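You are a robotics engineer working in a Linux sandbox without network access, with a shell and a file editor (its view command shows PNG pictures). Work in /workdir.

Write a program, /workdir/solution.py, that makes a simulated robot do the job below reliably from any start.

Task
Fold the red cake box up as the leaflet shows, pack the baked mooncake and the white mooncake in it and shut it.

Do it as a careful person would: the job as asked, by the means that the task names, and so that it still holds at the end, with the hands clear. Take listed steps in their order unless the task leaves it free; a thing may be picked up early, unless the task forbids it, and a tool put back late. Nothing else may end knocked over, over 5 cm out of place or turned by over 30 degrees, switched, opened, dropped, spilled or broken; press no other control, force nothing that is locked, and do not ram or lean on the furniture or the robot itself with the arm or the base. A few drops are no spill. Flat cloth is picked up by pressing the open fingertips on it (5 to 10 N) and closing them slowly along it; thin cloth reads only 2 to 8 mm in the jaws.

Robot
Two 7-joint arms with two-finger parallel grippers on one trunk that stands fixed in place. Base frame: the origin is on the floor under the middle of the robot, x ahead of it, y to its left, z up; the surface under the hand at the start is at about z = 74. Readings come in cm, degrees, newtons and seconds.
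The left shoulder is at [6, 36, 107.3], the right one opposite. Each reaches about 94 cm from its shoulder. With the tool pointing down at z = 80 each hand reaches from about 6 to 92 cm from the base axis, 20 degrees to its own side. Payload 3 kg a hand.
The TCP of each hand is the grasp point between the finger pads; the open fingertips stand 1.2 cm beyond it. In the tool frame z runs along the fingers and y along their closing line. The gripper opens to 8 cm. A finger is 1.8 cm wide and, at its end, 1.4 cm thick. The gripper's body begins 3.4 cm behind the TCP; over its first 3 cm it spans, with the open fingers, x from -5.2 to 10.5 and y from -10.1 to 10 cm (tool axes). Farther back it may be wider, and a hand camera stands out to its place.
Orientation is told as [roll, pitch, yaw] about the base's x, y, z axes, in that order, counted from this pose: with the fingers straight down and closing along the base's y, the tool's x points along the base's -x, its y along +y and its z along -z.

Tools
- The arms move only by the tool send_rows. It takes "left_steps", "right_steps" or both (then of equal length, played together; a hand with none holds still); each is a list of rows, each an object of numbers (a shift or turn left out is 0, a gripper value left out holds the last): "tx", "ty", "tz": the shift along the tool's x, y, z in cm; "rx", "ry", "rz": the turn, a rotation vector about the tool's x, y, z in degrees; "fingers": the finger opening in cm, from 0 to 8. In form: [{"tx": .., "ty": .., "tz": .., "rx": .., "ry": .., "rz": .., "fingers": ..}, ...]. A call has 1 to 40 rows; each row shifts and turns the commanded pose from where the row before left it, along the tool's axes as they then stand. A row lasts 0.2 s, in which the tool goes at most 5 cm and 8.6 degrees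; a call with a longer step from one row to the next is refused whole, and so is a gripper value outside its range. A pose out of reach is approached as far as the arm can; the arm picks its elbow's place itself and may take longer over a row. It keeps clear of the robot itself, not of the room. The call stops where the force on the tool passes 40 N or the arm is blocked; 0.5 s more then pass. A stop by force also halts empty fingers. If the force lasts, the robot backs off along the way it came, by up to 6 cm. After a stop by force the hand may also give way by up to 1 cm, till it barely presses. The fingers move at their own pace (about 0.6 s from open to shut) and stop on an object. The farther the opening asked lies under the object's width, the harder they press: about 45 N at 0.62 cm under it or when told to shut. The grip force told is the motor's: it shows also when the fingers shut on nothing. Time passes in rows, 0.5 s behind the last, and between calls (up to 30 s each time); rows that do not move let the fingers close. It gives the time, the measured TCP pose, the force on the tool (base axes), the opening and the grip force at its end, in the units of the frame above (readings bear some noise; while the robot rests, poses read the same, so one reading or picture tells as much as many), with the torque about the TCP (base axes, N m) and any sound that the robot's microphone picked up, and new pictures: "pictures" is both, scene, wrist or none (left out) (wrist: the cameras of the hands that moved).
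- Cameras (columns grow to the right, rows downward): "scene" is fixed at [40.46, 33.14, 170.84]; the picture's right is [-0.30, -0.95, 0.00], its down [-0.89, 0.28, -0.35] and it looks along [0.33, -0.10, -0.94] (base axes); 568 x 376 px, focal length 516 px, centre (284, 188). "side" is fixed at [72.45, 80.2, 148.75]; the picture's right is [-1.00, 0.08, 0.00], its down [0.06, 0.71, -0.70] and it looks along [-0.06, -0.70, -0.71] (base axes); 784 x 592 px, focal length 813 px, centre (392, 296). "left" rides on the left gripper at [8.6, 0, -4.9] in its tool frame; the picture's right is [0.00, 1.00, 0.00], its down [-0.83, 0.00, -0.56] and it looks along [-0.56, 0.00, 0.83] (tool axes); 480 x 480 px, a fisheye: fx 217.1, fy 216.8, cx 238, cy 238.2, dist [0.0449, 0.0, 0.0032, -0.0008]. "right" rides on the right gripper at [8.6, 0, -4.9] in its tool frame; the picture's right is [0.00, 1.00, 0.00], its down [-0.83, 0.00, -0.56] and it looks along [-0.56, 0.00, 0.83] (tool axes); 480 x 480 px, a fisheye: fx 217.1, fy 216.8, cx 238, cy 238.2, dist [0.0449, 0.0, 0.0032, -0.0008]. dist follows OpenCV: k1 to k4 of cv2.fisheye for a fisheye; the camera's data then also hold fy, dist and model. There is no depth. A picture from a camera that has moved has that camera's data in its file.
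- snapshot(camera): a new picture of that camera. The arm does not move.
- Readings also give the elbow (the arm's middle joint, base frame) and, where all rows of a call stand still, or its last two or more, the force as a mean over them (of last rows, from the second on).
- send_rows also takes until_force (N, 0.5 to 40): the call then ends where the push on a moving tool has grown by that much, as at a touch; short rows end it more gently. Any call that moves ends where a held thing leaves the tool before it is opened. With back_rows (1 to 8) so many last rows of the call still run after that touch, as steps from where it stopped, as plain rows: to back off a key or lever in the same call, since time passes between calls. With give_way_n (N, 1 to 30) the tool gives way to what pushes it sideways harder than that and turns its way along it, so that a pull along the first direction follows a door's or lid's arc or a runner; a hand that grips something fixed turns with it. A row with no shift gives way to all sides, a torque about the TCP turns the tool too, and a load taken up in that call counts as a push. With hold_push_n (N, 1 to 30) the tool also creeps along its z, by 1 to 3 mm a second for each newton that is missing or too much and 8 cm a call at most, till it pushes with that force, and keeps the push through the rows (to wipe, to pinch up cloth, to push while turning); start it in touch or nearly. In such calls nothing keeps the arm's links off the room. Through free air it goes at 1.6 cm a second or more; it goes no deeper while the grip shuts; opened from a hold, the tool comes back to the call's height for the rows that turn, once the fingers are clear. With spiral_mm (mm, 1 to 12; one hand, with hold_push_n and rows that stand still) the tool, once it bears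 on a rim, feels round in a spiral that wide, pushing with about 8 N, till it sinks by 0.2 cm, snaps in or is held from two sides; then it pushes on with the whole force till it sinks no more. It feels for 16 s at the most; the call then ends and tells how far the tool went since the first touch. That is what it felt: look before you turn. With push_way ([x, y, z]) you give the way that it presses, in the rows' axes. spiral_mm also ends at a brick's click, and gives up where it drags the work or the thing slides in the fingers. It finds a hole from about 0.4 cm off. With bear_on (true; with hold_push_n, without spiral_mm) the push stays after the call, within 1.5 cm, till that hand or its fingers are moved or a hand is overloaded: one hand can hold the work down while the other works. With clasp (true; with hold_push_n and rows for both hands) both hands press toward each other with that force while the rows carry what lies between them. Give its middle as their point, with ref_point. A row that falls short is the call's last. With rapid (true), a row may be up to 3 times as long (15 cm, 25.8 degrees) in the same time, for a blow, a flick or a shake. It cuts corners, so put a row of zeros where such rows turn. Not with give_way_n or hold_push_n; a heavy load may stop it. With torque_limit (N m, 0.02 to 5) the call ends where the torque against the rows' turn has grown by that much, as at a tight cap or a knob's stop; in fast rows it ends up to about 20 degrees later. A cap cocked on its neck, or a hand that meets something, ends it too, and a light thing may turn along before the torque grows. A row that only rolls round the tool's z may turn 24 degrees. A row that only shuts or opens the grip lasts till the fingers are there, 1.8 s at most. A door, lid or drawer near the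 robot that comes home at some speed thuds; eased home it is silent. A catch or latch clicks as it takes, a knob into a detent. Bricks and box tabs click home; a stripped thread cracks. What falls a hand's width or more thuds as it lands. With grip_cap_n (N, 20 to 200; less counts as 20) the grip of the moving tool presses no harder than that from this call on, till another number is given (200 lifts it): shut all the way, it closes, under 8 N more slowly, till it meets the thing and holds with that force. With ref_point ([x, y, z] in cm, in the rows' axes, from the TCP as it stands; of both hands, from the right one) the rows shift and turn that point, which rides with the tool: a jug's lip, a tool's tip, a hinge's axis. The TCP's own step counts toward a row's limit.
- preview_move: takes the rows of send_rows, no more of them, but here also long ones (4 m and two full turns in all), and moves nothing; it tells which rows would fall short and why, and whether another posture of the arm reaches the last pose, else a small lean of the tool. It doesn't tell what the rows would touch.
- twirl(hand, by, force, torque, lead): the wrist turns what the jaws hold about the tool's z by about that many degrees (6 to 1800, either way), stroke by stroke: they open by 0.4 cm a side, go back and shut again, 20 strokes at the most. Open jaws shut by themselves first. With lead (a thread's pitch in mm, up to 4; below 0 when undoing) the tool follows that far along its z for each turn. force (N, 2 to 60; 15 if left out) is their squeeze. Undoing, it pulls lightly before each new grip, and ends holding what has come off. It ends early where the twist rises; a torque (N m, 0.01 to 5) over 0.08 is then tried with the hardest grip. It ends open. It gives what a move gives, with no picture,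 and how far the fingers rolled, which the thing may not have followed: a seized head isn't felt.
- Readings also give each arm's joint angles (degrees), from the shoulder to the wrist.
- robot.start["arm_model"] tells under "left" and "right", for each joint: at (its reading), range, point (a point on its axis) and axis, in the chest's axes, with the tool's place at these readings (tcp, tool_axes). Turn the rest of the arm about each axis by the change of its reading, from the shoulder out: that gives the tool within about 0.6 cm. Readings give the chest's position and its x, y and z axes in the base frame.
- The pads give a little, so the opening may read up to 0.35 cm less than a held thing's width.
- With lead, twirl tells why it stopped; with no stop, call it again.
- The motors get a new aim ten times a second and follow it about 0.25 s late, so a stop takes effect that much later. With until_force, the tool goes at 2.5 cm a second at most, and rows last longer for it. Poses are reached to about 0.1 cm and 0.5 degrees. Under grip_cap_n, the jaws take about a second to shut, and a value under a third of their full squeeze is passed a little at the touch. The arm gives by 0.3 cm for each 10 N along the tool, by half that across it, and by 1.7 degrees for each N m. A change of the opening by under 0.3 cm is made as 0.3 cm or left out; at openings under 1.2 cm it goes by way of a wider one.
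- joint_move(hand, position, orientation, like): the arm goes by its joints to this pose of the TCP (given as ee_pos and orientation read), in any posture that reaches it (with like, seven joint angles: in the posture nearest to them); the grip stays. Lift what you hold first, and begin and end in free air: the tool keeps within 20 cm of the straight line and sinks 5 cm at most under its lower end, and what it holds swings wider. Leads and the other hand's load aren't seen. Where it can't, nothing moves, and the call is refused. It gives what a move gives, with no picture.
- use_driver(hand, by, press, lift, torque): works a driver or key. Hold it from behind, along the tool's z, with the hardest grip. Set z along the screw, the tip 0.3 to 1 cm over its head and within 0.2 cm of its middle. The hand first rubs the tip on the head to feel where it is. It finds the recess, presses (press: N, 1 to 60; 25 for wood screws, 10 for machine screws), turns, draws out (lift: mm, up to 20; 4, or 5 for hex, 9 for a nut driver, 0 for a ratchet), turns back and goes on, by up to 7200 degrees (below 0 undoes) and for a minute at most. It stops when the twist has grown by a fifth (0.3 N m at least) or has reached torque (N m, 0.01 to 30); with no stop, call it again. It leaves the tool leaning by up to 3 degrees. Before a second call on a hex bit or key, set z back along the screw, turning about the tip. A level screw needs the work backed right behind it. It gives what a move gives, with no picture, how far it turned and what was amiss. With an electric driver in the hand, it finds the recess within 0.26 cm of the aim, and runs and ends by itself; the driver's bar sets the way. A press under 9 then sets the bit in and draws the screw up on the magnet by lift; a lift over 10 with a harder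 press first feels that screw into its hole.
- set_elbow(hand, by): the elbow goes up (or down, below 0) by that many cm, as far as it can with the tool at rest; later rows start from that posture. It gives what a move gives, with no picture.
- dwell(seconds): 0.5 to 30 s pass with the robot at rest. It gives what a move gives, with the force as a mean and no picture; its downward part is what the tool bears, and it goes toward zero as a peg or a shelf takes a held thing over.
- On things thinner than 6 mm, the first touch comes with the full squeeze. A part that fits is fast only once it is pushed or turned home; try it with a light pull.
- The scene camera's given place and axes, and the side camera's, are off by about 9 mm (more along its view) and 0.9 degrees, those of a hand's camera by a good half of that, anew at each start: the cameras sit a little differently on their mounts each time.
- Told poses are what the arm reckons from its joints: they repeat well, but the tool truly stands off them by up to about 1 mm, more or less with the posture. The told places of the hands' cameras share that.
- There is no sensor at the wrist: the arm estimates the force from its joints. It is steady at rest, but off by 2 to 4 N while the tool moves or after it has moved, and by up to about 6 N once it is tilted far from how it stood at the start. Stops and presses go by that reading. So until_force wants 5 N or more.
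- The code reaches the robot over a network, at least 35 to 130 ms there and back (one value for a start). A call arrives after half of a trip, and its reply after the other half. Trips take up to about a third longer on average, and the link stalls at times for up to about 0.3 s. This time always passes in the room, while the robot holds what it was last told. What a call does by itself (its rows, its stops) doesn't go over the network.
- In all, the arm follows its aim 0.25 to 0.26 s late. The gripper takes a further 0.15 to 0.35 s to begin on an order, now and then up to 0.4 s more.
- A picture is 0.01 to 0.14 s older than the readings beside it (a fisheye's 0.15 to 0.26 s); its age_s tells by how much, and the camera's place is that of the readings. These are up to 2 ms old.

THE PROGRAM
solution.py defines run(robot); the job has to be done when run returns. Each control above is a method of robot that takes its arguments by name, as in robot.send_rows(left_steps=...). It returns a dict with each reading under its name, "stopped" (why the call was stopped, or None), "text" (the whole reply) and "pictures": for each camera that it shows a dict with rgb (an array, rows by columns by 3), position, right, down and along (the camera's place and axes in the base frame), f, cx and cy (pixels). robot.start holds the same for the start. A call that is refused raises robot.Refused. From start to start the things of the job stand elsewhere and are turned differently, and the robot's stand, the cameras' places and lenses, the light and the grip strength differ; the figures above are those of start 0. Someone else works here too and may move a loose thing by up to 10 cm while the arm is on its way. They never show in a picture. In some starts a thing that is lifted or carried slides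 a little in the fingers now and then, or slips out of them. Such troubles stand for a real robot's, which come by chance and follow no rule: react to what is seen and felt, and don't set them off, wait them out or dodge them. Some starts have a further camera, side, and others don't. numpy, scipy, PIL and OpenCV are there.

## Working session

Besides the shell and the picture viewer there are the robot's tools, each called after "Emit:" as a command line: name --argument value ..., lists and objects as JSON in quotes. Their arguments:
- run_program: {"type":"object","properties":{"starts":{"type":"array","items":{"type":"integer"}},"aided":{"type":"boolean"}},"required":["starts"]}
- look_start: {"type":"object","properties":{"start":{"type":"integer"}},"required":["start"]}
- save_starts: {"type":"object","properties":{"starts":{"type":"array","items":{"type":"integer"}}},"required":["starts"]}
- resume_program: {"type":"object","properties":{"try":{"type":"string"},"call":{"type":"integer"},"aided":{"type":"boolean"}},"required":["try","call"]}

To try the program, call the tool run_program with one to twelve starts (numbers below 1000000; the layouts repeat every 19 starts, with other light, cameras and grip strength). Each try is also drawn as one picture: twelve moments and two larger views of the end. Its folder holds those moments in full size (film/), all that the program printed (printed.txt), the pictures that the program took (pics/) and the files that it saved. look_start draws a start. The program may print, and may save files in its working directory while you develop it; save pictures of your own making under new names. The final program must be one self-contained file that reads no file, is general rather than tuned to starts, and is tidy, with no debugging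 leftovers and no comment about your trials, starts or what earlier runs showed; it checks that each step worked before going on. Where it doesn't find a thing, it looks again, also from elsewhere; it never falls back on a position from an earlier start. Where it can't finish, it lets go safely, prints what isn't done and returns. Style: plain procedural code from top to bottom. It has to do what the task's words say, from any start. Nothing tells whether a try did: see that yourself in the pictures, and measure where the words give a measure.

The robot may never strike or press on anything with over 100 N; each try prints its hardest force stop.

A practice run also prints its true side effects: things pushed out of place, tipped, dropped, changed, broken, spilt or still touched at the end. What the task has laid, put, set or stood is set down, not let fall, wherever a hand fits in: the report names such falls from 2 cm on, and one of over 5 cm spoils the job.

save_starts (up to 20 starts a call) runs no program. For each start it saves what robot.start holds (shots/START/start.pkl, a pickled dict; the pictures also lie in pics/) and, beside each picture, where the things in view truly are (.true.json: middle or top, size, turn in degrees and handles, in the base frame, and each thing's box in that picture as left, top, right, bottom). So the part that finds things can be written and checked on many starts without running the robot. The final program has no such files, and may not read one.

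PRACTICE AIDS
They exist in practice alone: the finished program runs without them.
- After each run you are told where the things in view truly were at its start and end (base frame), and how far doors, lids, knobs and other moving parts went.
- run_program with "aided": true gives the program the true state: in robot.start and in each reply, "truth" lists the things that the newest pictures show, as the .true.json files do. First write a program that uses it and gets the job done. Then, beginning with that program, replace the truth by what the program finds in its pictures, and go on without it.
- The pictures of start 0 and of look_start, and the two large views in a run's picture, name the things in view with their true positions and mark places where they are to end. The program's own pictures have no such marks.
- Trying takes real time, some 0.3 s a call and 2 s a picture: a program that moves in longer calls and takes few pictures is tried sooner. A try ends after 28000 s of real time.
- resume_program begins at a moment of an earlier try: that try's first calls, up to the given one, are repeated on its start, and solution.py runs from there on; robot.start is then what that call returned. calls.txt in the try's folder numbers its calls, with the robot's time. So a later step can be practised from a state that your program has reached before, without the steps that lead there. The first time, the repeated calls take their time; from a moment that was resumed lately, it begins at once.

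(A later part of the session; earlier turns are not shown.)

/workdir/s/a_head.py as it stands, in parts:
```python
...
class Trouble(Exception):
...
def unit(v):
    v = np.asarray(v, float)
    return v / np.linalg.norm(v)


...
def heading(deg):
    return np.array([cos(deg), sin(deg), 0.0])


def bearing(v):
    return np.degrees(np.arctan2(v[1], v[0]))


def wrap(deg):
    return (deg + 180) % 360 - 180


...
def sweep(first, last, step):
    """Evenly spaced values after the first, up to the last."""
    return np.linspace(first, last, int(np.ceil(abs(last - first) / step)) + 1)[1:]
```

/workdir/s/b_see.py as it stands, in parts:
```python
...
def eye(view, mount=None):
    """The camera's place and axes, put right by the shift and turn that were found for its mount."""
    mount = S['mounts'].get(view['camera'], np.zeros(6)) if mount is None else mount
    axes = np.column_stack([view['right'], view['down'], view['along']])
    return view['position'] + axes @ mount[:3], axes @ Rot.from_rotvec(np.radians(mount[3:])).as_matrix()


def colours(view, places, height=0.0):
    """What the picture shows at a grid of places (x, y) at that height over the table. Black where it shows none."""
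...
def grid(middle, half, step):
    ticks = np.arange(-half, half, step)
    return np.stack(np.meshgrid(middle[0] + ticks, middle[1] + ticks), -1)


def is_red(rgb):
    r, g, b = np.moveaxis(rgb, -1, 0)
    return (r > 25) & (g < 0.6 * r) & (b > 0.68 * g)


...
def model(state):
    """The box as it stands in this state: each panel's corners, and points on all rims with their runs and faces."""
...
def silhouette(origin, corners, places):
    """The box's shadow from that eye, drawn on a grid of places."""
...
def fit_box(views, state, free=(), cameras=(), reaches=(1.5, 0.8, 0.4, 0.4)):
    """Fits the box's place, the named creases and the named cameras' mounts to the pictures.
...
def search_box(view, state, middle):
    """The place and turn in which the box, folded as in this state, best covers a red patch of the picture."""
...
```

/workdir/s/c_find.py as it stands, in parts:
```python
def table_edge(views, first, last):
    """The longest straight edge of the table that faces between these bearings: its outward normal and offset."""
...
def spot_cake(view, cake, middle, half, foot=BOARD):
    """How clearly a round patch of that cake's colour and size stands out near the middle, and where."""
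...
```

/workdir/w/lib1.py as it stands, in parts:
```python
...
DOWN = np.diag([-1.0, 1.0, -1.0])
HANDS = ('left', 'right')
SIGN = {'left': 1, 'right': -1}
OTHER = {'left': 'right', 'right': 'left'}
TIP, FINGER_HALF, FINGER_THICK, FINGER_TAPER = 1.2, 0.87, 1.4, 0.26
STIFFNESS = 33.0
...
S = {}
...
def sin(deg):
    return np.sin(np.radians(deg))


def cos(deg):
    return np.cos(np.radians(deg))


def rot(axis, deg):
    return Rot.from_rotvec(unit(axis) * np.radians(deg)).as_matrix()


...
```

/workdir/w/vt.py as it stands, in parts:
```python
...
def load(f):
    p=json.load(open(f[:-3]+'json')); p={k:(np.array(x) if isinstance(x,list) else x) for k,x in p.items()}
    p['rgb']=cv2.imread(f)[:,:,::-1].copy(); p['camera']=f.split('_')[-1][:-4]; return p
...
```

```bash
cd /workdir; for r in 036 038 040 041; do echo "== $r"; cut -c1-210 runs/${r}_start13/printed.txt | head -28; done; head -5 runs/041_start13/calls.txt | cut -c1-200; ls runs/041_start13
```

```text
== 036
hold wall t341 |l -36.03 2.84 14.19 F 0 -1 -2 w5.0 g0 |r 6.58 0.12 6.65 F -2 -6 22 w8.0 g0 |box 0.0 0.0 0.2 y0 t0 bw=-1 fw=90 iw=98 lbe=76 ls=91 lf=47 rbe=80 rfe=90 rlw=91 rs=90 wt=81 
max t347 |l -3.27 6.71 4.19 F 1 -1 -1 w0.0 g32 |r 6.59 0.15 6.65 F -1 -5 20 w8.0 g0 |box 0.0 0.0 0.2 y0 t0 llw=98 rbe=172 
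rest t350 |l -8.72 5.82 8.14 F 0 -1 -1 w0.0 g32 |r 6.59 0.16 6.65 F -1 -5 20 w8.0 g0 |box 0.0 0.0 0.2 y0 t0 rbe=90 
max t355 |l -3.22 -6.59 4.21 F -3 3 -0 w0.0 g32 |r 6.60 0.17 6.65 F -1 -5 21 w8.0 g0 |box 0.0 0.0 0.2 y0 t0 lbe=172 ls=89 
rest t358 |l -8.79 -5.85 8.09 F 0 0 -2 w0.0 g31 |r 6.64 0.16 6.64 F -0 -4 20 w8.0 g0 |box 0.0 0.0 0.2 y0 t0 lbe=90 
under t361 |l -26.74 -0.04 1.08 F -0 -0 -0 w6.1 g0 |r 6.65 0.16 6.64 F -1 -2 21 w8.0 g0 |box 0.0 0.0 0.2 y0 t0  
lift 30 t364 |l -21.54 -0.08 12.91 F -2 1 -2 w6.1 g0 |r 6.79 0.20 6.64 F 2 -3 21 w8.0 g0 |box 0.0 0.1 0.5 y0 t3 fw=90 l=13 lf=48 
lift 60 t366 |l -13.48 -0.06 17.88 F -2 -1 -0 w6.1 g1 |r 6.67 0.23 6.63 F -0 -2 21 w8.0 g0 |box 0.0 0.1 0.2 y0 t0 fw=90 lf=51 
lift 90 t368 |l -4.20 -0.04 18.68 F -1 0 -1 w6.1 g0 |r 6.65 0.24 6.63 F -1 -2 19 w8.0 g0 |box 0.0 0.1 0.2 y0 t0 bw=90 l=12 lf=49 
back t372 |l -22.94 -0.02 11.30 F -1 0 -2 w6.1 g0 |r 6.64 0.25 6.63 F 0 -2 20 w8.0 g0 |box 0.0 0.1 0.2 y0 t0 l=1 lf=47 
free t374 |l -30.89 0.03 11.27 F 1 -1 -2 w6.1 g0 |r 8.58 0.09 13.88 F -1 -1 -1 w8.0 g0 |box 0.1 0.1 0.1 y0 t0 bw=37 
5.8 5.8 0.0 [-2.1  0.5  1.1] [81.4, -29.5, 76.1] 
5.5 5.51 0.1 [-1.9  0.3  1.1] [81.4, -29.7, 76.1] 
6.0 6.0 0.0 [-2.   0.5  1.1] [81.4, -29.7, 76.1] 
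5.4 5.39 0.1 [-2.   0.6  0.9] [81.4, -29.7, 76.1] 
6.0 6.0 0.0 [-2.   0.5  1. ] [81.4, -29.7, 76.1] 
5.3 5.31 0.6 [-1.9  0.6  1.2] [81.4, -29.7, 76.1] 
6.0 6.03 0.0 [-2.   0.4  1. ] [81.4, -29.7, 76.1] 
  ! right stopped in row 2 (right hand): the held thing left the tool; the commanded pose is now the measured one [ 0.12 -0.02  0.02] [-0.3 -0.1 -0.1] stopped in row 2 (right hand): the held thing left the tool
5.2 5.13 5.0 [-2.   0.6  1.4] [81.4, -29.7, 76.1] stopped in row 2 (right hand): the held thing left the tool; the commanded pose is now the measured one
5.13 5.6 [-0.8  0.4 -0.5] {'name': 'white mooncake', 'centre': [81.3, -29.7, 80.0], 'size': [5.4, 5.4, 2.6], 'yaw': 8.0, 'tilt': 0, 'foot_top_z': [78.7, 81.3]} 
== 038
    baked mooncake [90.2, -31.5, 76.1] 0 5.83 0.0 
    baked mooncake [90.2, -31.7, 76.1] 0 5.22 2.4 
    baked mooncake [90.2, -31.7, 80.1] 0 5.22 3.1 
set t426 |l -30.98 -0.09 11.27 F 0 -1 -1 w6.1 g0 |r -0.17 3.38 2.79 F -1 -1 0 w5.2 g3 |box 0.0 0.0 0.1 y0 t0 bw=37 fw=90 iw=98 lbe=90 llw=98 ls=89 lf=47 rbe=90 rlw=91 rs=90 wt=81 
    baked mooncake [52.6, -18.7, 76.0] 10 5.22 3.0 
    baked mooncake [52.5, -18.7, 75.6] 0 6.12 0.0 
hold corner t434 |l -30.99 -0.12 11.29 F 1 -1 -2 w6.1 g0 |r 7.22 -0.01 6.09 F -1 -4 15 w8.0 g0 |box 0.0 0.0 0.2 y0 t0  
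shove 50 t440 |l -16.82 0.00 6.49 F 1 -0 -1 w6.1 g0 |r 7.25 0.01 6.07 F 1 -3 15 w8.0 g0 |box 0.0 0.0 0.1 y0 t0 bw=53 l=2 
shove 78 t443 |l -9.93 -0.01 9.38 F 0 -1 -2 w6.1 g0 |r 7.25 0.01 6.07 F 1 -3 15 w8.0 g0 |box 0.0 0.0 0.2 y0 t0 bw=79 l=4 
(88, 10, 48, 4.8) t444 |l -7.85 0.08 10.03 F -1 -0 -2 w6.1 g0 |r 7.25 0.01 6.07 F 1 -3 14 w8.0 g0 |box 0.0 0.0 0.2 y0 t0 bw=90 l=6 
(90, 20, 48, 5.2) t445 |l -6.69 0.01 10.17 F -3 1 -0 w6.1 g0 |r 7.26 0.01 6.07 F 1 -3 14 w8.0 g0 |box 0.0 0.0 0.2 y0 t0 l=18 
(90, 30, 45, 5.5) t445 |l -5.66 0.05 10.15 F -2 -1 -2 w6.1 g1 |r 7.27 0.02 6.09 F 0 -3 16 w8.0 g0 |box 0.0 0.0 0.2 y0 t1 l=28 
stop t447 |l -5.62 0.00 10.13 F -2 -0 -1 w6.1 g0 |r 8.59 0.15 5.21 F 1 -2 17 w8.0 g0 |box 0.4 -0.0 0.2 y0 t0 l=25 
(90, 50, 40, 5.5) t449 |l -4.13 0.04 9.19 F -3 -1 -1 w6.1 g0 |r 8.40 -0.01 4.60 F 2 0 0 w8.0 g0 |box 0.3 -0.0 0.1 y0 t0 fw=90 l=46 
(90, 65, 35, 5.5) t450 |l -3.35 0.05 8.42 F -2 0 1 w6.0 g0 |r 8.39 -0.01 4.60 F 2 0 -0 w8.0 g0 |box 0.2 -0.0 0.1 y0 t0 l=60 
over flap t452 |l -3.33 0.05 8.39 F 1 0 2 w6.0 g0 |r 8.86 -0.02 11.18 F -0 -1 -0 w8.0 g0 |box 0.2 -0.0 0.1 y0 t0 fw=90 
R 60 t454 |l -3.30 0.03 8.29 F 1 0 -1 w6.1 g0 |r 8.49 -0.01 9.26 F 0 0 1 w8.0 g0 |box 0.2 -0.1 0.1 y0 t0 l=63 lf=63 
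R 80 t455 |l -3.31 0.04 8.33 F 0 0 -1 w6.1 g0 |r 7.68 -0.03 8.39 F 0 -0 0 w8.0 g0 |box -0.0 -0.1 0.1 y0 t0 bw=88 l=67 lf=73 
R 95 t456 |l -3.38 0.04 8.36 F -1 -0 0 w6.1 g1 |r 7.12 0.03 8.00 F 2 -2 0 w8.0 g0 |box -0.1 0.0 0.1 y0 t0 bw=86 l=70 lf=82 
R 108 t457 |l -3.40 0.03 8.38 F -2 -0 1 w6.0 g0 |r 6.55 0.02 7.83 F 2 0 -1 w8.0 g0 |box -0.1 0.0 0.1 y0 t0 bw=85 lbe=89 l=71 lf=90 
(90, 71, 35, 5.5) t458 |l -3.16 0.02 8.05 F -2 -1 1 w6.1 g0 |r 6.74 -0.01 7.14 F 2 -1 4 w8.0 g0 |box -0.3 0.0 0.1 y0 t0 bw=85 l=76 lf=85 
(90, 75, 35, 5.5) t459 |l -3.14 0.02 8.03 F -5 -2 6 w6.1 g0 |r 6.86 0.01 6.96 F 1 -2 4 w8.0 g0 |box -0.3 0.0 0.1 y0 t0 lf=84 
(90, 78, 35, 5.5) t460 |l -3.05 0.01 8.02 F -6 -2 9 w6.1 g0 |r 6.93 0.04 6.94 F 1 -1 2 w8.0 g0 |box -0.3 0.0 0.1 y0 t0 bw=87 l=74 lf=85 
stop t463 |l -2.92 0.03 7.57 F 1 -1 0 w6.1 g0 |r 8.46 -0.05 4.47 F 0 -1 -1 w8.0 g0 |box -0.3 0.0 0.1 y0 t0 l=81 lf=48 
(90, 85, 35, 5.5) t464 |l -2.84 0.04 7.50 F -2 -4 8 w6.1 g0 |r 8.60 -0.03 4.45 F 3 -1 -3 w8.0 g0 |box -0.3 0.0 0.1 y0 t0 lf=47 
(90, 90, 35, 5.5) t464 |l -2.77 0.04 7.44 F -4 -4 14 w6.1 g0 |r 8.74 -0.05 4.39 F 5 -0 -5 w8.0 g0 |box -0.3 0.0 0.1 y0 t0 bw=88 lf=45 
(90, 95, 35, 5.5) t466 |l -2.78 0.04 7.31 F -8 -6 19 w6.1 g0 |r 8.89 -0.03 4.37 F 9 0 -6 w8.0 g0 |box -0.3 0.0 0.1 y0 t0 bw=87 l=83 lf=39 
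up t466 |l -3.06 0.05 7.39 F -0 -3 9 w6.1 g0 |r 8.66 -0.03 4.44 F 4 1 -4 w8.0 g0 |box -0.3 0.0 0.3 y0 t2 bw=87 l=85 lf=40 
== 040
hold corner t434 |l -30.99 -0.12 11.29 F 0 -1 -2 w6.1 g0 |r 7.13 0.10 6.14 F -1 -4 14 w8.0 g0 |box 0.0 0.0 0.1 y0 t0 bw=37 fw=90 iw=98 lbe=90 llw=98 ls=89 lf=47 rbe=90 rlw=91 rs=90 wt=81 
shove 60 t440 |l -13.89 0.08 3.78 F -0 -0 -3 w6.1 g0 |r 7.17 0.12 6.12 F -1 -2 13 w8.0 g0 |box 0.0 0.0 0.2 y0 t0 bw=60 l=2 
shove 90 t442 |l -10.24 -0.01 6.11 F -1 1 -2 w6.1 g0 |r 7.18 0.12 6.12 F -0 -3 13 w8.0 g0 |box 0.0 0.0 0.2 y0 t0 bw=87 l=5 
L t443 |l -9.16 0.03 6.42 F -2 1 -1 w6.1 g0 |r 7.20 0.13 6.12 F -1 -2 13 w8.0 g0 |box 0.0 0.0 0.2 y0 t0 bw=90 l=14 
L t444 |l -8.40 0.02 6.10 F -2 1 -1 w6.1 g0 |r 7.18 0.13 6.12 F -1 -2 14 w8.0 g0 |box 0.0 0.0 0.2 y0 t0 l=25 
L t445 |l -7.91 0.02 5.56 F -2 0 1 w6.1 g0 |r 7.18 0.13 6.12 F -1 -2 13 w8.0 g0 |box 0.0 0.0 0.2 y0 t0 l=33 
stop t447 |l -7.87 0.02 5.52 F -2 1 -1 w6.1 g0 |r 8.33 0.05 4.22 F 3 -1 -1 w8.0 g0 |box 0.2 -0.0 0.1 y0 t0 l=33 
L t448 |l -7.77 0.01 4.60 F -2 0 1 w6.1 g0 |r 8.31 0.04 4.27 F 3 -1 -0 w8.0 g0 |box 0.1 -0.0 0.1 y0 t0 l=41 
L t449 |l -7.74 0.12 4.03 F -1 2 1 w6.1 g0 |r 8.31 0.04 4.27 F 2 -1 -0 w8.0 g0 |box 0.1 -0.0 0.1 y0 t0 l=49 
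over flap t452 |l -7.74 0.07 3.98 F -0 -0 0 w6.1 g0 |r 8.22 0.06 11.39 F -0 -1 -1 w8.0 g0 |box 0.2 -0.0 0.1 y0 t0  
R 60 t454 |l -7.76 0.07 3.97 F -1 0 0 w6.1 g0 |r 7.87 0.05 9.50 F -1 0 0 w8.0 g0 |box 0.2 -0.0 0.1 y0 t0  
R 80 t455 |l -7.77 0.07 3.97 F -2 -0 -0 w6.1 g0 |r 7.21 0.09 9.15 F 0 -0 0 w8.0 g0 |box 0.2 -0.0 0.1 y0 t0  
R 95 t457 |l -7.76 0.07 3.97 F -1 -0 0 w6.1 g0 |r 6.62 0.05 9.11 F 1 -1 -0 w8.0 g0 |box 0.2 -0.0 0.1 y0 t0  
R 107 t458 |l -7.86 0.10 4.16 F -5 -2 4 w6.1 g0 |r 6.11 0.10 9.18 F 4 0 -0 w8.0 g0 |box 0.3 -0.0 0.1 y0 t0 l=45 lf=59 
67 t459 |l -7.78 0.13 3.93 F -2 -1 7 w6.1 g0 |r 6.37 0.10 8.33 F 3 1 0 w8.0 g0 |box 0.3 -0.0 0.1 y0 t0 bw=88 l=50 lf=60 
71 t460 |l -7.78 0.12 3.67 F -4 -0 8 w6.1 g0 |r 6.53 0.08 7.54 F 2 -0 -0 w8.0 g0 |box 0.3 0.1 0.1 y0 t0 bw=87 l=55 lf=62 
75 t462 |l -7.75 0.18 3.43 F -3 -2 8 w6.1 g0 |r 6.70 0.10 6.75 F 3 -0 -0 w8.0 g0 |box 0.3 0.1 0.1 y0 t0 l=57 lf=66 
80 t463 |l -7.74 0.21 3.29 F -5 -1 13 w6.1 g0 |r 6.74 0.10 6.73 F 4 0 -1 w8.0 g0 |box 0.3 0.1 0.1 y0 t0 bw=87 
off t464 |l -7.74 0.10 2.62 F -0 -0 1 w6.1 g0 |r 9.12 0.06 7.24 F -1 -1 -1 w8.0 g0 |box 0.3 0.1 0.1 y0 t0 bw=90 l=62 lf=38 
press t467 |l -7.71 0.24 2.98 F -2 1 8 w6.1 g0 |r 5.37 0.10 7.33 F 2 1 -2 w8.0 g0 |box 0.8 0.2 0.1 y-1 t0 bw=88 l=57 lf=113 
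press t468 |l -7.79 0.22 2.85 F -1 0 5 w6.1 g0 |r 5.29 0.11 6.68 F 1 -1 -0 w8.0 g0 |box 0.8 0.1 0.1 y-1 t0 bw=86 l=62 lf=115 
press t469 |l -7.78 0.18 2.73 F -1 -0 5 w6.1 g0 |r 5.25 0.09 6.29 F 2 0 -1 w8.0 g0 |box 0.8 0.1 0.1 y0 t0 bw=85 l=64 lf=116 
up t470 |l -7.76 0.19 2.84 F -2 -1 5 w6.1 g0 |r 5.25 0.08 6.76 F 1 2 -2 w8.0 g0 |box 0.8 0.1 0.1 y0 t0 bw=86 l=61 
R off t472 |l -7.68 0.19 3.07 F -2 -0 10 w6.1 g0 |r 8.32 0.01 12.76 F 3 -0 -1 w8.0 g0 |box 0.8 0.1 0.1 y0 t0 bw=89 l=53 lf=23 
L up t474 |l -7.77 0.02 5.49 F -0 -1 -1 w6.1 g0 |r 8.27 0.09 12.77 F -1 -0 -1 w8.0 g0 |box 1.2 -0.0 0.1 y0 t0 bw=82 l=45 lf=45 
L off t475 |l -15.73 -0.03 13.53 F 1 0 -2 w6.1 g0 |r 8.27 0.10 12.77 F -0 0 0 w8.0 g0 |box 1.2 -0.0 0.1 y0 t0 bw=49 l=33 
dwell t486 |l -15.72 -0.01 13.51 F 1 1 -2 w6.1 g0 |r 8.26 0.09 12.77 F -0 -0 0 w8.0 g0 |box 1.2 -0.0 0.1 y0 t0  
dwell t496 |l -15.72 -0.01 13.51 F 1 1 -2 w6.1 g0 |r 8.26 0.09 12.77 F -0 -0 1 w8.0 g0 |box 1.2 -0.0 0.1 y0 t0  
== 041
L t448 |l -7.73 0.01 5.20 F -1 -1 1 w6.1 g0 |r 8.32 0.04 4.26 F 2 -1 -0 w8.0 g0 |box 0.1 -0.0 0.1 y0 t0 bw=90 fw=90 iw=98 lbe=90 lfe=90 llw=98 ls=89 l=42 lf=47 rbe=90 rlw=91 rs=90 wt=81 
L t449 |l -7.69 0.00 3.86 F 0 -0 1 w6.1 g0 |r 8.32 0.05 4.25 F 2 -1 -0 w8.0 g0 |box 0.1 -0.0 0.1 y0 t0 l=51 
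L t450 |l -7.93 0.08 3.04 F -0 1 1 w6.1 g0 |r 8.30 0.06 4.25 F 2 -0 -0 w8.0 g0 |box 0.1 -0.0 0.1 y0 t0 l=62 
over flap t453 |l -7.84 0.00 3.05 F 0 0 2 w6.1 g0 |r 8.16 0.02 11.40 F 0 0 -2 w8.0 g0 |box 0.2 -0.0 0.1 y0 t0  
R 60 t455 |l -7.86 0.02 2.97 F -0 0 0 w6.1 g0 |r 7.83 0.02 9.54 F 0 -0 -0 w8.0 g0 |box 0.1 -0.0 0.1 y0 t0 l=65 lf=63 
R 80 t457 |l -7.89 0.02 2.98 F -2 1 -0 w6.1 g0 |r 7.38 0.01 9.17 F 4 -1 1 w8.0 g0 |box 0.1 -0.0 0.1 y0 t0 l=66 lf=68 
R 95 t458 |l -7.98 0.03 2.97 F -5 0 1 w6.1 g0 |r 6.80 0.03 9.10 F 3 0 2 w8.0 g0 |box 0.1 -0.0 0.1 y0 t0 bw=89 l=67 lf=85 
R 108 t459 |l -7.98 0.06 2.99 F -5 -1 1 w6.1 g0 |r 6.13 0.06 9.09 F 5 0 2 w8.0 g0 |box 0.1 -0.0 0.1 y0 t0 l=65 lf=103 
67 t461 |l -7.98 0.02 3.13 F -4 1 2 w6.1 g0 |r 6.28 0.03 8.30 F 2 -1 1 w8.0 g0 |box 0.1 -0.0 0.1 y0 t0 bw=90 l=66 lf=106 
71 t462 |l -7.98 0.07 2.89 F -3 -1 3 w6.1 g0 |r 6.48 0.01 7.49 F 1 -0 0 w8.0 g0 |box 0.1 -0.0 0.1 y0 t0 l=68 
75 t463 |l -8.02 0.09 2.45 F -4 0 5 w6.1 g0 |r 6.68 0.01 6.65 F 2 -0 1 w8.0 g0 |box 0.1 -0.0 0.1 y0 t0 l=73 lf=104 
78 t464 |l -8.02 0.09 2.45 F -4 0 5 w6.1 g0 |r 6.68 0.01 6.65 F 2 -0 1 w8.0 g0 |box 0.1 -0.0 0.1 y0 t0  
off t466 |l -8.00 0.08 2.44 F -2 1 5 w6.1 g0 |r 9.15 -0.00 7.16 F -1 -1 -1 w8.0 g0 |box 0.1 -0.0 0.1 y0 t0 lf=98 
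press t469 |l -8.03 -0.03 2.20 F -1 -1 -1 w6.1 g0 |r 4.99 -0.05 7.60 F -0 0 0 w8.0 g0 |box 0.3 -0.0 0.1 y0 t0 bw=88 l=87 lf=91 
press t470 |l -8.03 0.00 2.20 F 1 -0 -2 w6.1 g0 |r 5.05 0.03 6.85 F -0 -1 0 w8.0 g0 |box 0.4 -0.0 0.1 y0 t0 bw=87 lbe=90 l=91 lf=88 
press t471 |l -8.03 0.00 2.19 F 1 -0 -2 w6.1 g0 |r 5.10 0.05 6.47 F -1 -1 0 w8.0 g0 |box 0.4 -0.0 0.1 y0 t0 l=93 lf=86 
up t472 |l -8.04 0.01 2.19 F 0 -1 -2 w6.1 g0 |r 5.01 -0.02 7.06 F 0 0 0 w8.0 g0 |box 0.4 -0.0 0.1 y0 t0  
R off t474 |l -8.04 0.01 2.19 F 1 -1 -2 w6.1 g0 |r 8.06 -0.02 13.07 F -0 -0 -2 w8.0 g0 |box 0.4 -0.0 0.1 y0 t0  
L up t476 |l -8.09 0.03 5.22 F 2 -1 0 w6.1 g0 |r 8.06 -0.01 13.07 F -1 0 -1 w8.0 g0 |box 0.4 -0.0 0.1 y0 t0  
L off t477 |l -16.09 0.05 13.17 F 0 -0 -1 w6.1 g0 |r 8.07 0.01 13.07 F -0 0 0 w8.0 g0 |box 0.4 -0.0 0.1 y0 t0  
dwell t488 |l -16.11 0.05 13.19 F 1 -0 -1 w6.1 g0 |r 8.07 -0.01 13.07 F 0 -0 0 w8.0 g0 |box 0.4 -0.0 0.1 y0 t0  
dwell t498 |l -16.11 0.05 13.19 F 1 -0 -1 w6.1 g0 |r 8.07 -0.01 13.07 F 0 -0 0 w8.0 g0 |box 0.4 -0.0 0.1 y0 t0  
1 1.2 s send_rows
2 4.1 s send_rows
3 7.1 s send_rows
4 9.2 s send_rows
5 10.4 s send_rows
calls.txt
film
film.png
pics
printed.txt
solution.py
```

```bash
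cd /workdir; python - <<'E'
import pickle,numpy as np
G=pickle.load(open('w/geo.pkl','rb'))
for i,g in G.items():
    n,O,T=g['n'],g['O'],g['T']; e=np.cross(n,[0,0,1.])
    o='%2d'%i
    for k,t in T.items():
        if 'leaflet' in k or 'board' in k:
            a=np.radians(t['yaw']); X=np.array([np.cos(a),np.sin(a),0]); Y=np.array([-X[1],X[0],0]); c=np.array(t['centre'])
            P=[c+sx*X*t['size'][0]/2+sy*Y*t['size'][1]/2-O for sx in(-1,1) for sy in(-1,1)]
            o+=' %s:'%k[-7:]+' '.join('(%.0f,%.0f)'%(p@e,-p@n) for p in sorted(P,key=lambda p:-p@n if 'leaf' in k else p@e)[:2])
    sh=[min(np.linalg.norm(np.array(T[c+' mooncake']['centre'][:2])-[6,s*36]) for s in(1,-1)) for c in('baked','white')]
    print(o,np.round(sh),[k for k in T if 'box' not in k and 'moon' not in k])
E
cut -c1-190 runs/034_start13/printed.txt | head -5
```

```text
 0 [83. 75.] []
 1 leaflet:(25,38) (67,42) [86. 81.] []
 2 leaflet:(8,38) (50,38) [87. 89.] []
 3 leaflet:(16,38) (58,40) [79. 80.] []
 4 leaflet:(52,39) (10,43) [83. 80.] []
 5 leaflet:(19,44) (61,46) [86. 89.] []
 6 leaflet:(18,40) (59,48) [85. 89.] []
 7 leaflet:(53,38) (11,41) [88. 84.] []
 8 leaflet:(49,31) (8,41) [89. 86.] []
 9 leaflet:(55,41) (13,45) [87. 80.] []
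10 leaflet:(49,39) (7,41) [71. 73.] []
11 leaflet:(58,35) (17,45) [82. 85.] []
12 leaflet:(13,40) (55,42) e board:(54,26) (62,31) [74. 77.] ['cake board']
13 [84. 76.] []
14 leaflet:(16,34) (57,41) [83. 87.] []
15 leaflet:(22,36) (64,36) [89. 85.] []
16 leaflet:(14,36) (56,38) [79. 79.] []
17 leaflet:(7,38) (49,43) [82. 85.] []
18 leaflet:(55,34) (13,36) [87. 89.] []
hold lid t308 |l -42.45 3.16 13.09 F -1 -1 -1 w5.0 g0 |r -14.31 0.01 1.73 F 0 -6 25 w7.0 g1 |box 0.0 0.0 0.2 y0 t0 fw=90 iw=98 lbe=76 lfe=90 llw=98 ls=91 rbe=80 rlw=91 rs=89 wt=81 
F 95 t314 |l -24.90 -0.02 3.74 F -4 -1 -1 w5.0 g0 |r -14.28 0.05 1.72 F 3 -7 25 w7.0 g1 |box 0.0 0.0 0.2 y0 t0 lf=96 
F 35 t316 |l -27.90 -0.07 2.25 F -0 -0 -1 w5.0 g0 |r -14.28 0.05 1.72 F 2 -6 24 w7.0 g1 |box 0.0 0.0 0.2 y0 t0 lf=47 
hold wall t341 |l -36.06 2.88 14.19 F 1 -1 -1 w5.0 g0 |r 6.48 -0.02 6.67 F -2 -6 18 w8.0 g0 |box 0.0 0.0 0.2 y0 t0 bw=-1 rs=90 
rest t348 |l -8.71 5.85 8.20 F -0 -1 -1 w0.0 g33 |r 6.49 -0.00 6.67 F -1 -5 18 w8.0 g0 |box 0.0 0.0 0.2 y0 t0 rbe=84 
```

```bash
cd /workdir
cat > s/d_move.py <<'E'


# ---------------------------------------------------------------- moving

def measured(hand):
    turn = Rot.from_euler('xyz', S['reply'][hand + '_orientation'], degrees=True).as_matrix()
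    return np.array(S['reply'][hand + '_ee_pos'], float), turn @ DOWN


def force(hand):
    return np.array(S['reply'][hand + '_wrist_force'], float)


def jaws(hand):
    return S['reply'][hand + '_grip_width'], S['reply'][hand + '_gripper_force']


def shifted(hand, shift):
    p, R = S['aim'][hand]
    return p + shift, R


def stance(camera, toward=None, lean=0.0):
    """Tool axes of a hand that points down, its camera to one side and its top leaning toward another."""
    x = unit(np.asarray(camera, float) * [1, 1, 0])
    upright = np.column_stack([x, np.cross(-Z, x), -Z])
    return upright if toward is None else rot(np.cross(Z, toward), lean) @ upright


def rows_for(hand, way, step, turn):
    """The rows that lead through these poses, each with the pose that it leaves."""
    p, R = S['aim'][hand]
    rows = []
    for q, Q, *width in way:
        spin = Rot.from_matrix(R.T @ Q).as_rotvec()
        n = max(1, int(np.ceil(max(np.linalg.norm(q - p) / step, np.degrees(np.linalg.norm(spin)) / turn))))
        shift = (q - p) / n
        for _ in range(n):
            values = *R.T @ shift, *np.degrees(spin / n), *width
            p, R = p + shift, R @ Rot.from_rotvec(spin / n).as_matrix()
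            rows.append((dict(zip(('tx', 'ty', 'tz', 'rx', 'ry', 'rz', 'fingers'), map(float, values))), p, R))
    return rows


def attempt(ways, step=4.5, turn=8.3, **options):
    """Runs each hand through its poses (position, axes[, opening]). Gives what ended that early, or None."""
    rows = {hand: rows_for(hand, way, step, turn) for hand, way in ways.items()}
    count = max(map(len, rows.values()))
    for mine in rows.values():
        mine += [({'tx': 0.0}, *mine[-1][1:])] * (count - len(mine))
    for first in range(0, count, 40):
        steps = {hand + '_steps': [row[0] for row in mine[first:first + 40]] for hand, mine in rows.items()}
        S['reply'] = S['robot'].send_rows(**steps, **options)
        fault = S['reply']['stopped'] or ('out of reach' in S['reply']['text'] and 'a hand fell short') or None
        for hand, mine in rows.items():
            S['aim'][hand] = measured(hand) if fault else mine[first:first + 40][-1][1:]
        if fault:
            return fault
    return None


def move(ways, **options):
    fault = attempt(ways, **options)
    if fault:
        raise Trouble(fault)


def go(hand, way, **options):
    move({hand: way}, **options)


def wrist_turn(hand, p, R):
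    """The camera's bearing, how far that is from the middle of the wrist's range, and the tool's lean."""
    lean = Rot.align_vectors([R[:, 2]], [-Z])[0]
    middle = bearing(p - SHOULDER[hand]) + 180 - 45 * SIGN[hand]
    off = wrap(bearing(lean.inv().apply(R[:, 0])) - middle)
    return middle + off, off, lean.as_rotvec()


def route(hand, q, Q, width, clear):
    """Up to a height over the table and across to over the pose, with the wrist turning the way that it can."""
    p, R = S['aim'][hand]
    a, b = (np.array([*point[:2], max(point[2], S['table'] + clear)]) for point in (p, q))
    (first, _, lean0), (last, _, lean1) = wrist_turn(hand, a, R), wrist_turn(hand, b, Q)
    way = [(a, R)] if a[2] > p[2] + 0.1 else []
    for t in sweep(0, 1, 41 / (abs(last - first) + 1)):
        lean = Rot.from_rotvec(lean0 + (lean1 - lean0) * t).as_matrix()
        way.append((a + (b - a) * t, lean @ stance(heading(first + (last - first) * t)), width))
    return way


def travel(goals, clear=10.0):
    """Brings hands to their poses (position, axes, opening) over the things, feeling for the last of the way down."""
    for tries_left in (2, 1, 0):
        fault = attempt({hand: route(hand, *goal, clear) for hand, goal in goals.items()})
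        if not fault:
            break
        if S['reply']['stopped'] or not tries_left:
            raise Trouble(fault)
    lower = {hand: [goal] for hand, goal in goals.items() if S['aim'][hand][0][2] > goal[0][2] + 0.1}
    if lower:
        move(lower, until_force=12)


def rest_pose(hand):
    """A place high up on the hand's own side, out of the other's way."""
    aside = max(SIGN[hand] * S['box']['y'] + 36, 40)
    return np.array([42, SIGN[hand] * aside, S['table'] + 35]), stance(SIGN[hand] * heading(90)), 8.0


def tip_corners(R, width):
    return np.array([[x * FINGER_HALF, y * (width / 2 + t), TIP]
                     for x in (-1, 1) for y in (-1, 1) for t in (0, FINGER_THICK)]) @ R.T


def tip_at(point, R, width):
    """The pose at which the middle of the fingertips' lowest edge is at the point."""
    corners = tip_corners(R, width)
    return point - corners[corners[:, 2] < corners[:, 2].min() + 0.02].mean(0), R, width


def hold(hand, point, R, width, newtons, clear=10.0):
    """Presses the open fingertips on the card at a point."""
    p = tip_at(point, R, width)[0]
    travel({hand: (p + 0.7 * Z, R, width)}, clear)
    idle = force(hand)[2]
    go(hand, [(p - newtons / STIFFNESS * Z, R)], step=0.4)
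    for _ in range(2):
        missing = newtons - (force(hand)[2] - idle)
        if missing > 2.5:
            go(hand, [shifted(hand, -min(missing, 12) / STIFFNESS * Z)])
    if force(hand)[2] - idle < newtons / 2:
        raise Trouble('the %s hand found no card to hold down' % hand)


def lift(hands, height=7.0):
    move({hand: [shifted(hand, 1.2 * Z)] for hand in hands}, step=0.6)
    move({hand: [shifted(hand, (height - 1.2) * Z)] for hand in hands})


def let_go(hand, width=3.6):
    p, R = measured(hand)
    attempt({hand: [(p, R)] + [(p, R, width)] * 4})
    go(hand, [(p - 4.5 * R[:, 2], R, width)], step=1.5)


def retreat():
    """Opens the jaws where they grip and draws both hands back and up."""
    for hand in HANDS:
        p, R = measured(hand)
        width, grip = jaws(hand)
        attempt({hand: [(S['aim'][hand][0], R, min(width + 2.5, 8) if grip > 1 and width > 0.1 else width)] * 4})
        if p[2] < S['table'] + 20:
            back = -3 * R[:, 2] if p[2] > S['table'] + 1 else 3 * S['out']
            attempt({hand: [(p + back, R), (p + back + 9 * Z, R)]}, step=1.5)
E
cat > s/e_look.py <<'E'


# ---------------------------------------------------------------- keeping track of the box

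def axes():
    return heading(S['box']['yaw']), heading(S['box']['yaw'] + 90)


def at(a, b=0.0, z=0.0):
    u, v = axes()
    return np.array([S['box']['x'], S['box']['y'], S['table']]) + a * u + b * v + z * Z


def side_toward(way):
    return 1 if axes()[1] @ way > 0 else -1


def picture(camera):
    S['reply'] = S['robot'].snapshot(camera=camera)
    view = S['reply']['pictures'][camera]
    return {**view, **{key: np.array(view[key]) for key in ('position', 'right', 'down', 'along')}, 'camera': camera}


def overlook(height=28.0, swing=0.0):
    """Pictures from both hands, held side by side over the box."""
    points = model(S['box'])[1]
    middle = (points.min(0) + points.max(0)) / 2
    middle = np.array([*middle[:2], S['table'] + height]) - max(middle[0] - 54, 0) * S['along']
    travel({hand: (middle + (12 + abs(swing) / 30) * SIGN[hand] * S['out'],
                   stance(rot(Z, swing) @ S['out'] * SIGN[hand]), 8.0) for hand in HANDS}, height)
    return [picture(hand) for hand in HANDS]


def search():
    """Finds the box anew: with the scene camera, or else with the hands' cameras from a few places."""
    travel({hand: rest_pose(hand) for hand in HANDS}, 35)
    overlap, state = search_box(picture('scene'), S['box'], (55, 0))
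    for hand, y in (('left', 20), ('right', -20), ('left', 0)):
        if overlap < 0.7:
            travel({hand: (np.array([52, y, S['table'] + 42]), DOWN, 8.0), OTHER[hand]: rest_pose(OTHER[hand])}, 35)
            overlap, state = max((overlap, state), search_box(picture(hand), S['box'], (55, y)), key=lambda p: p[0])
    if overlap < 0.5:
        raise Trouble('the box is not to be seen')
    S['box'] = state


def look(*creases):
    """Measures where the box stands and how far these creases are folded."""
    for height in (28, 31, 34):
        views = overlook(height)
        state, share = fit_box(views, rough_fit(views, S['box'], creases), creases)
        if share > 0.5:
            S['box'], moved = state, np.hypot(state['x'] - S['box']['x'], state['y'] - S['box']['y'])
            if moved < 4:
                return
        else:
            search()
            creases = tuple(S['loose'])
    raise Trouble('the box does not look as it should')


def survey():
    """Finds the blank, the table's left edge and the cakes, and how the hands' cameras sit on their mounts."""
    search()
    views = overlook(30, -70) + overlook(24, 70) + overlook()
    S['mounts'] = {}
    S['box'], share = fit_box(views, rough_fit(views[-2:], S['box']), cameras=HANDS, reaches=(2, 1.5, 0.8, 0.4, 0.4))
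    edge = table_edge(views, 60, 160)
    if share < 0.5 or edge is None:
        raise Trouble('the pictures of the blank and the table do not agree')
    S['out'], S['edge'] = edge
    S['along'] = np.cross(S['out'], Z)
    travel({hand: rest_pose(hand) for hand in HANDS}, 35)
    scene = picture('scene')
    fit_box([scene, *views], S['box'], cameras=('scene',), reaches=(3, 2, 1.5, 0.8, 0.4))
    for cake in CAKES:
        S['cakes'][cake] = max((spot_cake(view, cake, at(0) + 25 * S['along'], 35) for view in (scene, *views)),
                               key=lambda pair: pair[0] + 0.0)[1]
E
python - <<'E'
p='/workdir/s/b_see.py'; t=open(p).read()
t+='''

def rough_fit(views, state, free=()):
    """Shifts, turns and folds the model step by step till its silhouettes cover the red in the pictures."""
    places = grid(model(state)[1].mean(0), 40, 0.4)
    targets = [(eye(view)[0], colours(view, places)) for view in views]
    targets = [(origin, is_red(rgb), rgb.sum(-1) > 0) for origin, rgb in targets]

    def misfit(guess):
        corners = model(guess)[0]
        wrong = sum(np.sum(((silhouette(origin, corners, places) > 0) != red) & seen) for origin, red, seen in targets)
        return wrong + 0.3 * sum(abs(guess[name] - state[name]) for name in free)

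    best = state
    for size in (4, 2, 1, 0.5):
        for key, step in (('x', size), ('y', size), ('yaw', 2 * size)) * 2:
            best = min(({**best, key: best[key] + k * step} for k in (0, -1, 1)), key=misfit)
        for name in free if size < 2 else ():
            best = min(({**best, name: angle} for angle in (best[name], *range(0, 121, 10))), key=misfit)
    return best
'''
open(p,'w').write(t)
E
grep -h -o "out of reach[^/]*" runs/*/printed.txt | sed 's/[0-9.]\+/N/g' | sort | uniq -c | sort -rn | head; python -c "
import scipy; print(scipy.__version__)"; grep -rh "short" runs/*/printed.txt | cut -c1-260 | head -8
```

```text
     19 out of reach, approached as far as the arm can: row N (row N: the arm would meet the other arm; short by N cm and N degrees)
      3 out of reach, approached as far as the arm can: row N
      1 out of reach, approached as far as the arm can: row N (row N: the arm is stretched; short by N cm and N degrees)
1.16.1
  ! left None [-0.22  1.9   4.47] [ 0.1 -0.1 -0.2] left hand out of reach, approached as far as the arm can: row 6 (row 6: the arm is stretched; short by 1.9 cm and 0.0 degrees)
  ! left None [0.01 1.72 1.03] [  2.62  -7.61 -36.11] left hand out of reach, approached as far as the arm can: row 9 (row 9: the arm would meet the other arm; short by 0.3 cm and 6.0 degrees)
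A 45 t221 |l -18.89 12.10 1.66 F 3 3 -3 w2.5 g0 |r -17.94 -3.88 1.62 F -2 -1 16 w6.0 g1 |box 0.0 0.0 0.2 y90 t1 fw=90 iw=98 lbe=76 lfe=90 llw=20 ls=90 rbe=80 rlw=36 rs=89 wt=81 left hand out of reach, approached as far as the arm can: row 6 (row 6: the arm wou
  ! left None [ 0.11  2.51 -1.86] [ -0.06 -10.6    0.08] left hand out of reach, approached as far as the arm can: row 1 (row 1: the arm would meet the other arm; short by 0.5 cm and 2.0 degrees)
A 90 t222 |l -18.89 12.09 1.67 F 2 2 -4 w2.5 g0 |r -17.94 -3.88 1.62 F -2 -1 16 w6.0 g1 |box 0.0 0.0 0.2 y90 t1 fw=90 iw=98 lbe=76 lfe=90 llw=20 ls=90 rbe=80 rlw=37 rs=89 wt=81 left hand out of reach, approached as far as the arm can: row 1 (row 1: the arm wou
  ! left None [ 0.09  4.49 -1.36] [ -0.06 -10.6    0.08] left hand out of reach, approached as far as the arm can: row 1 (row 1: the arm would meet the other arm; short by 1.7 cm and 5.0 degrees)
A 135 t222 |l -18.91 12.08 1.67 F 2 2 -4 w2.5 g0 |r -17.94 -3.88 1.61 F -2 -1 16 w6.0 g1 |box 0.0 0.0 0.2 y90 t0 fw=90 iw=98 lbe=76 lfe=90 llw=20 ls=90 rbe=80 rlw=37 rs=89 wt=81 left hand out of reach, approached as far as the arm can: row 1 (row 1: the arm wo
  ! left None [ 0.08  4.95 -0.81] [ -0.06 -10.5    0.08] left hand out of reach, approached as far as the arm can: row 1 (row 1: the arm would meet the other arm; short by 2.4 cm and 5.0 degrees)
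```

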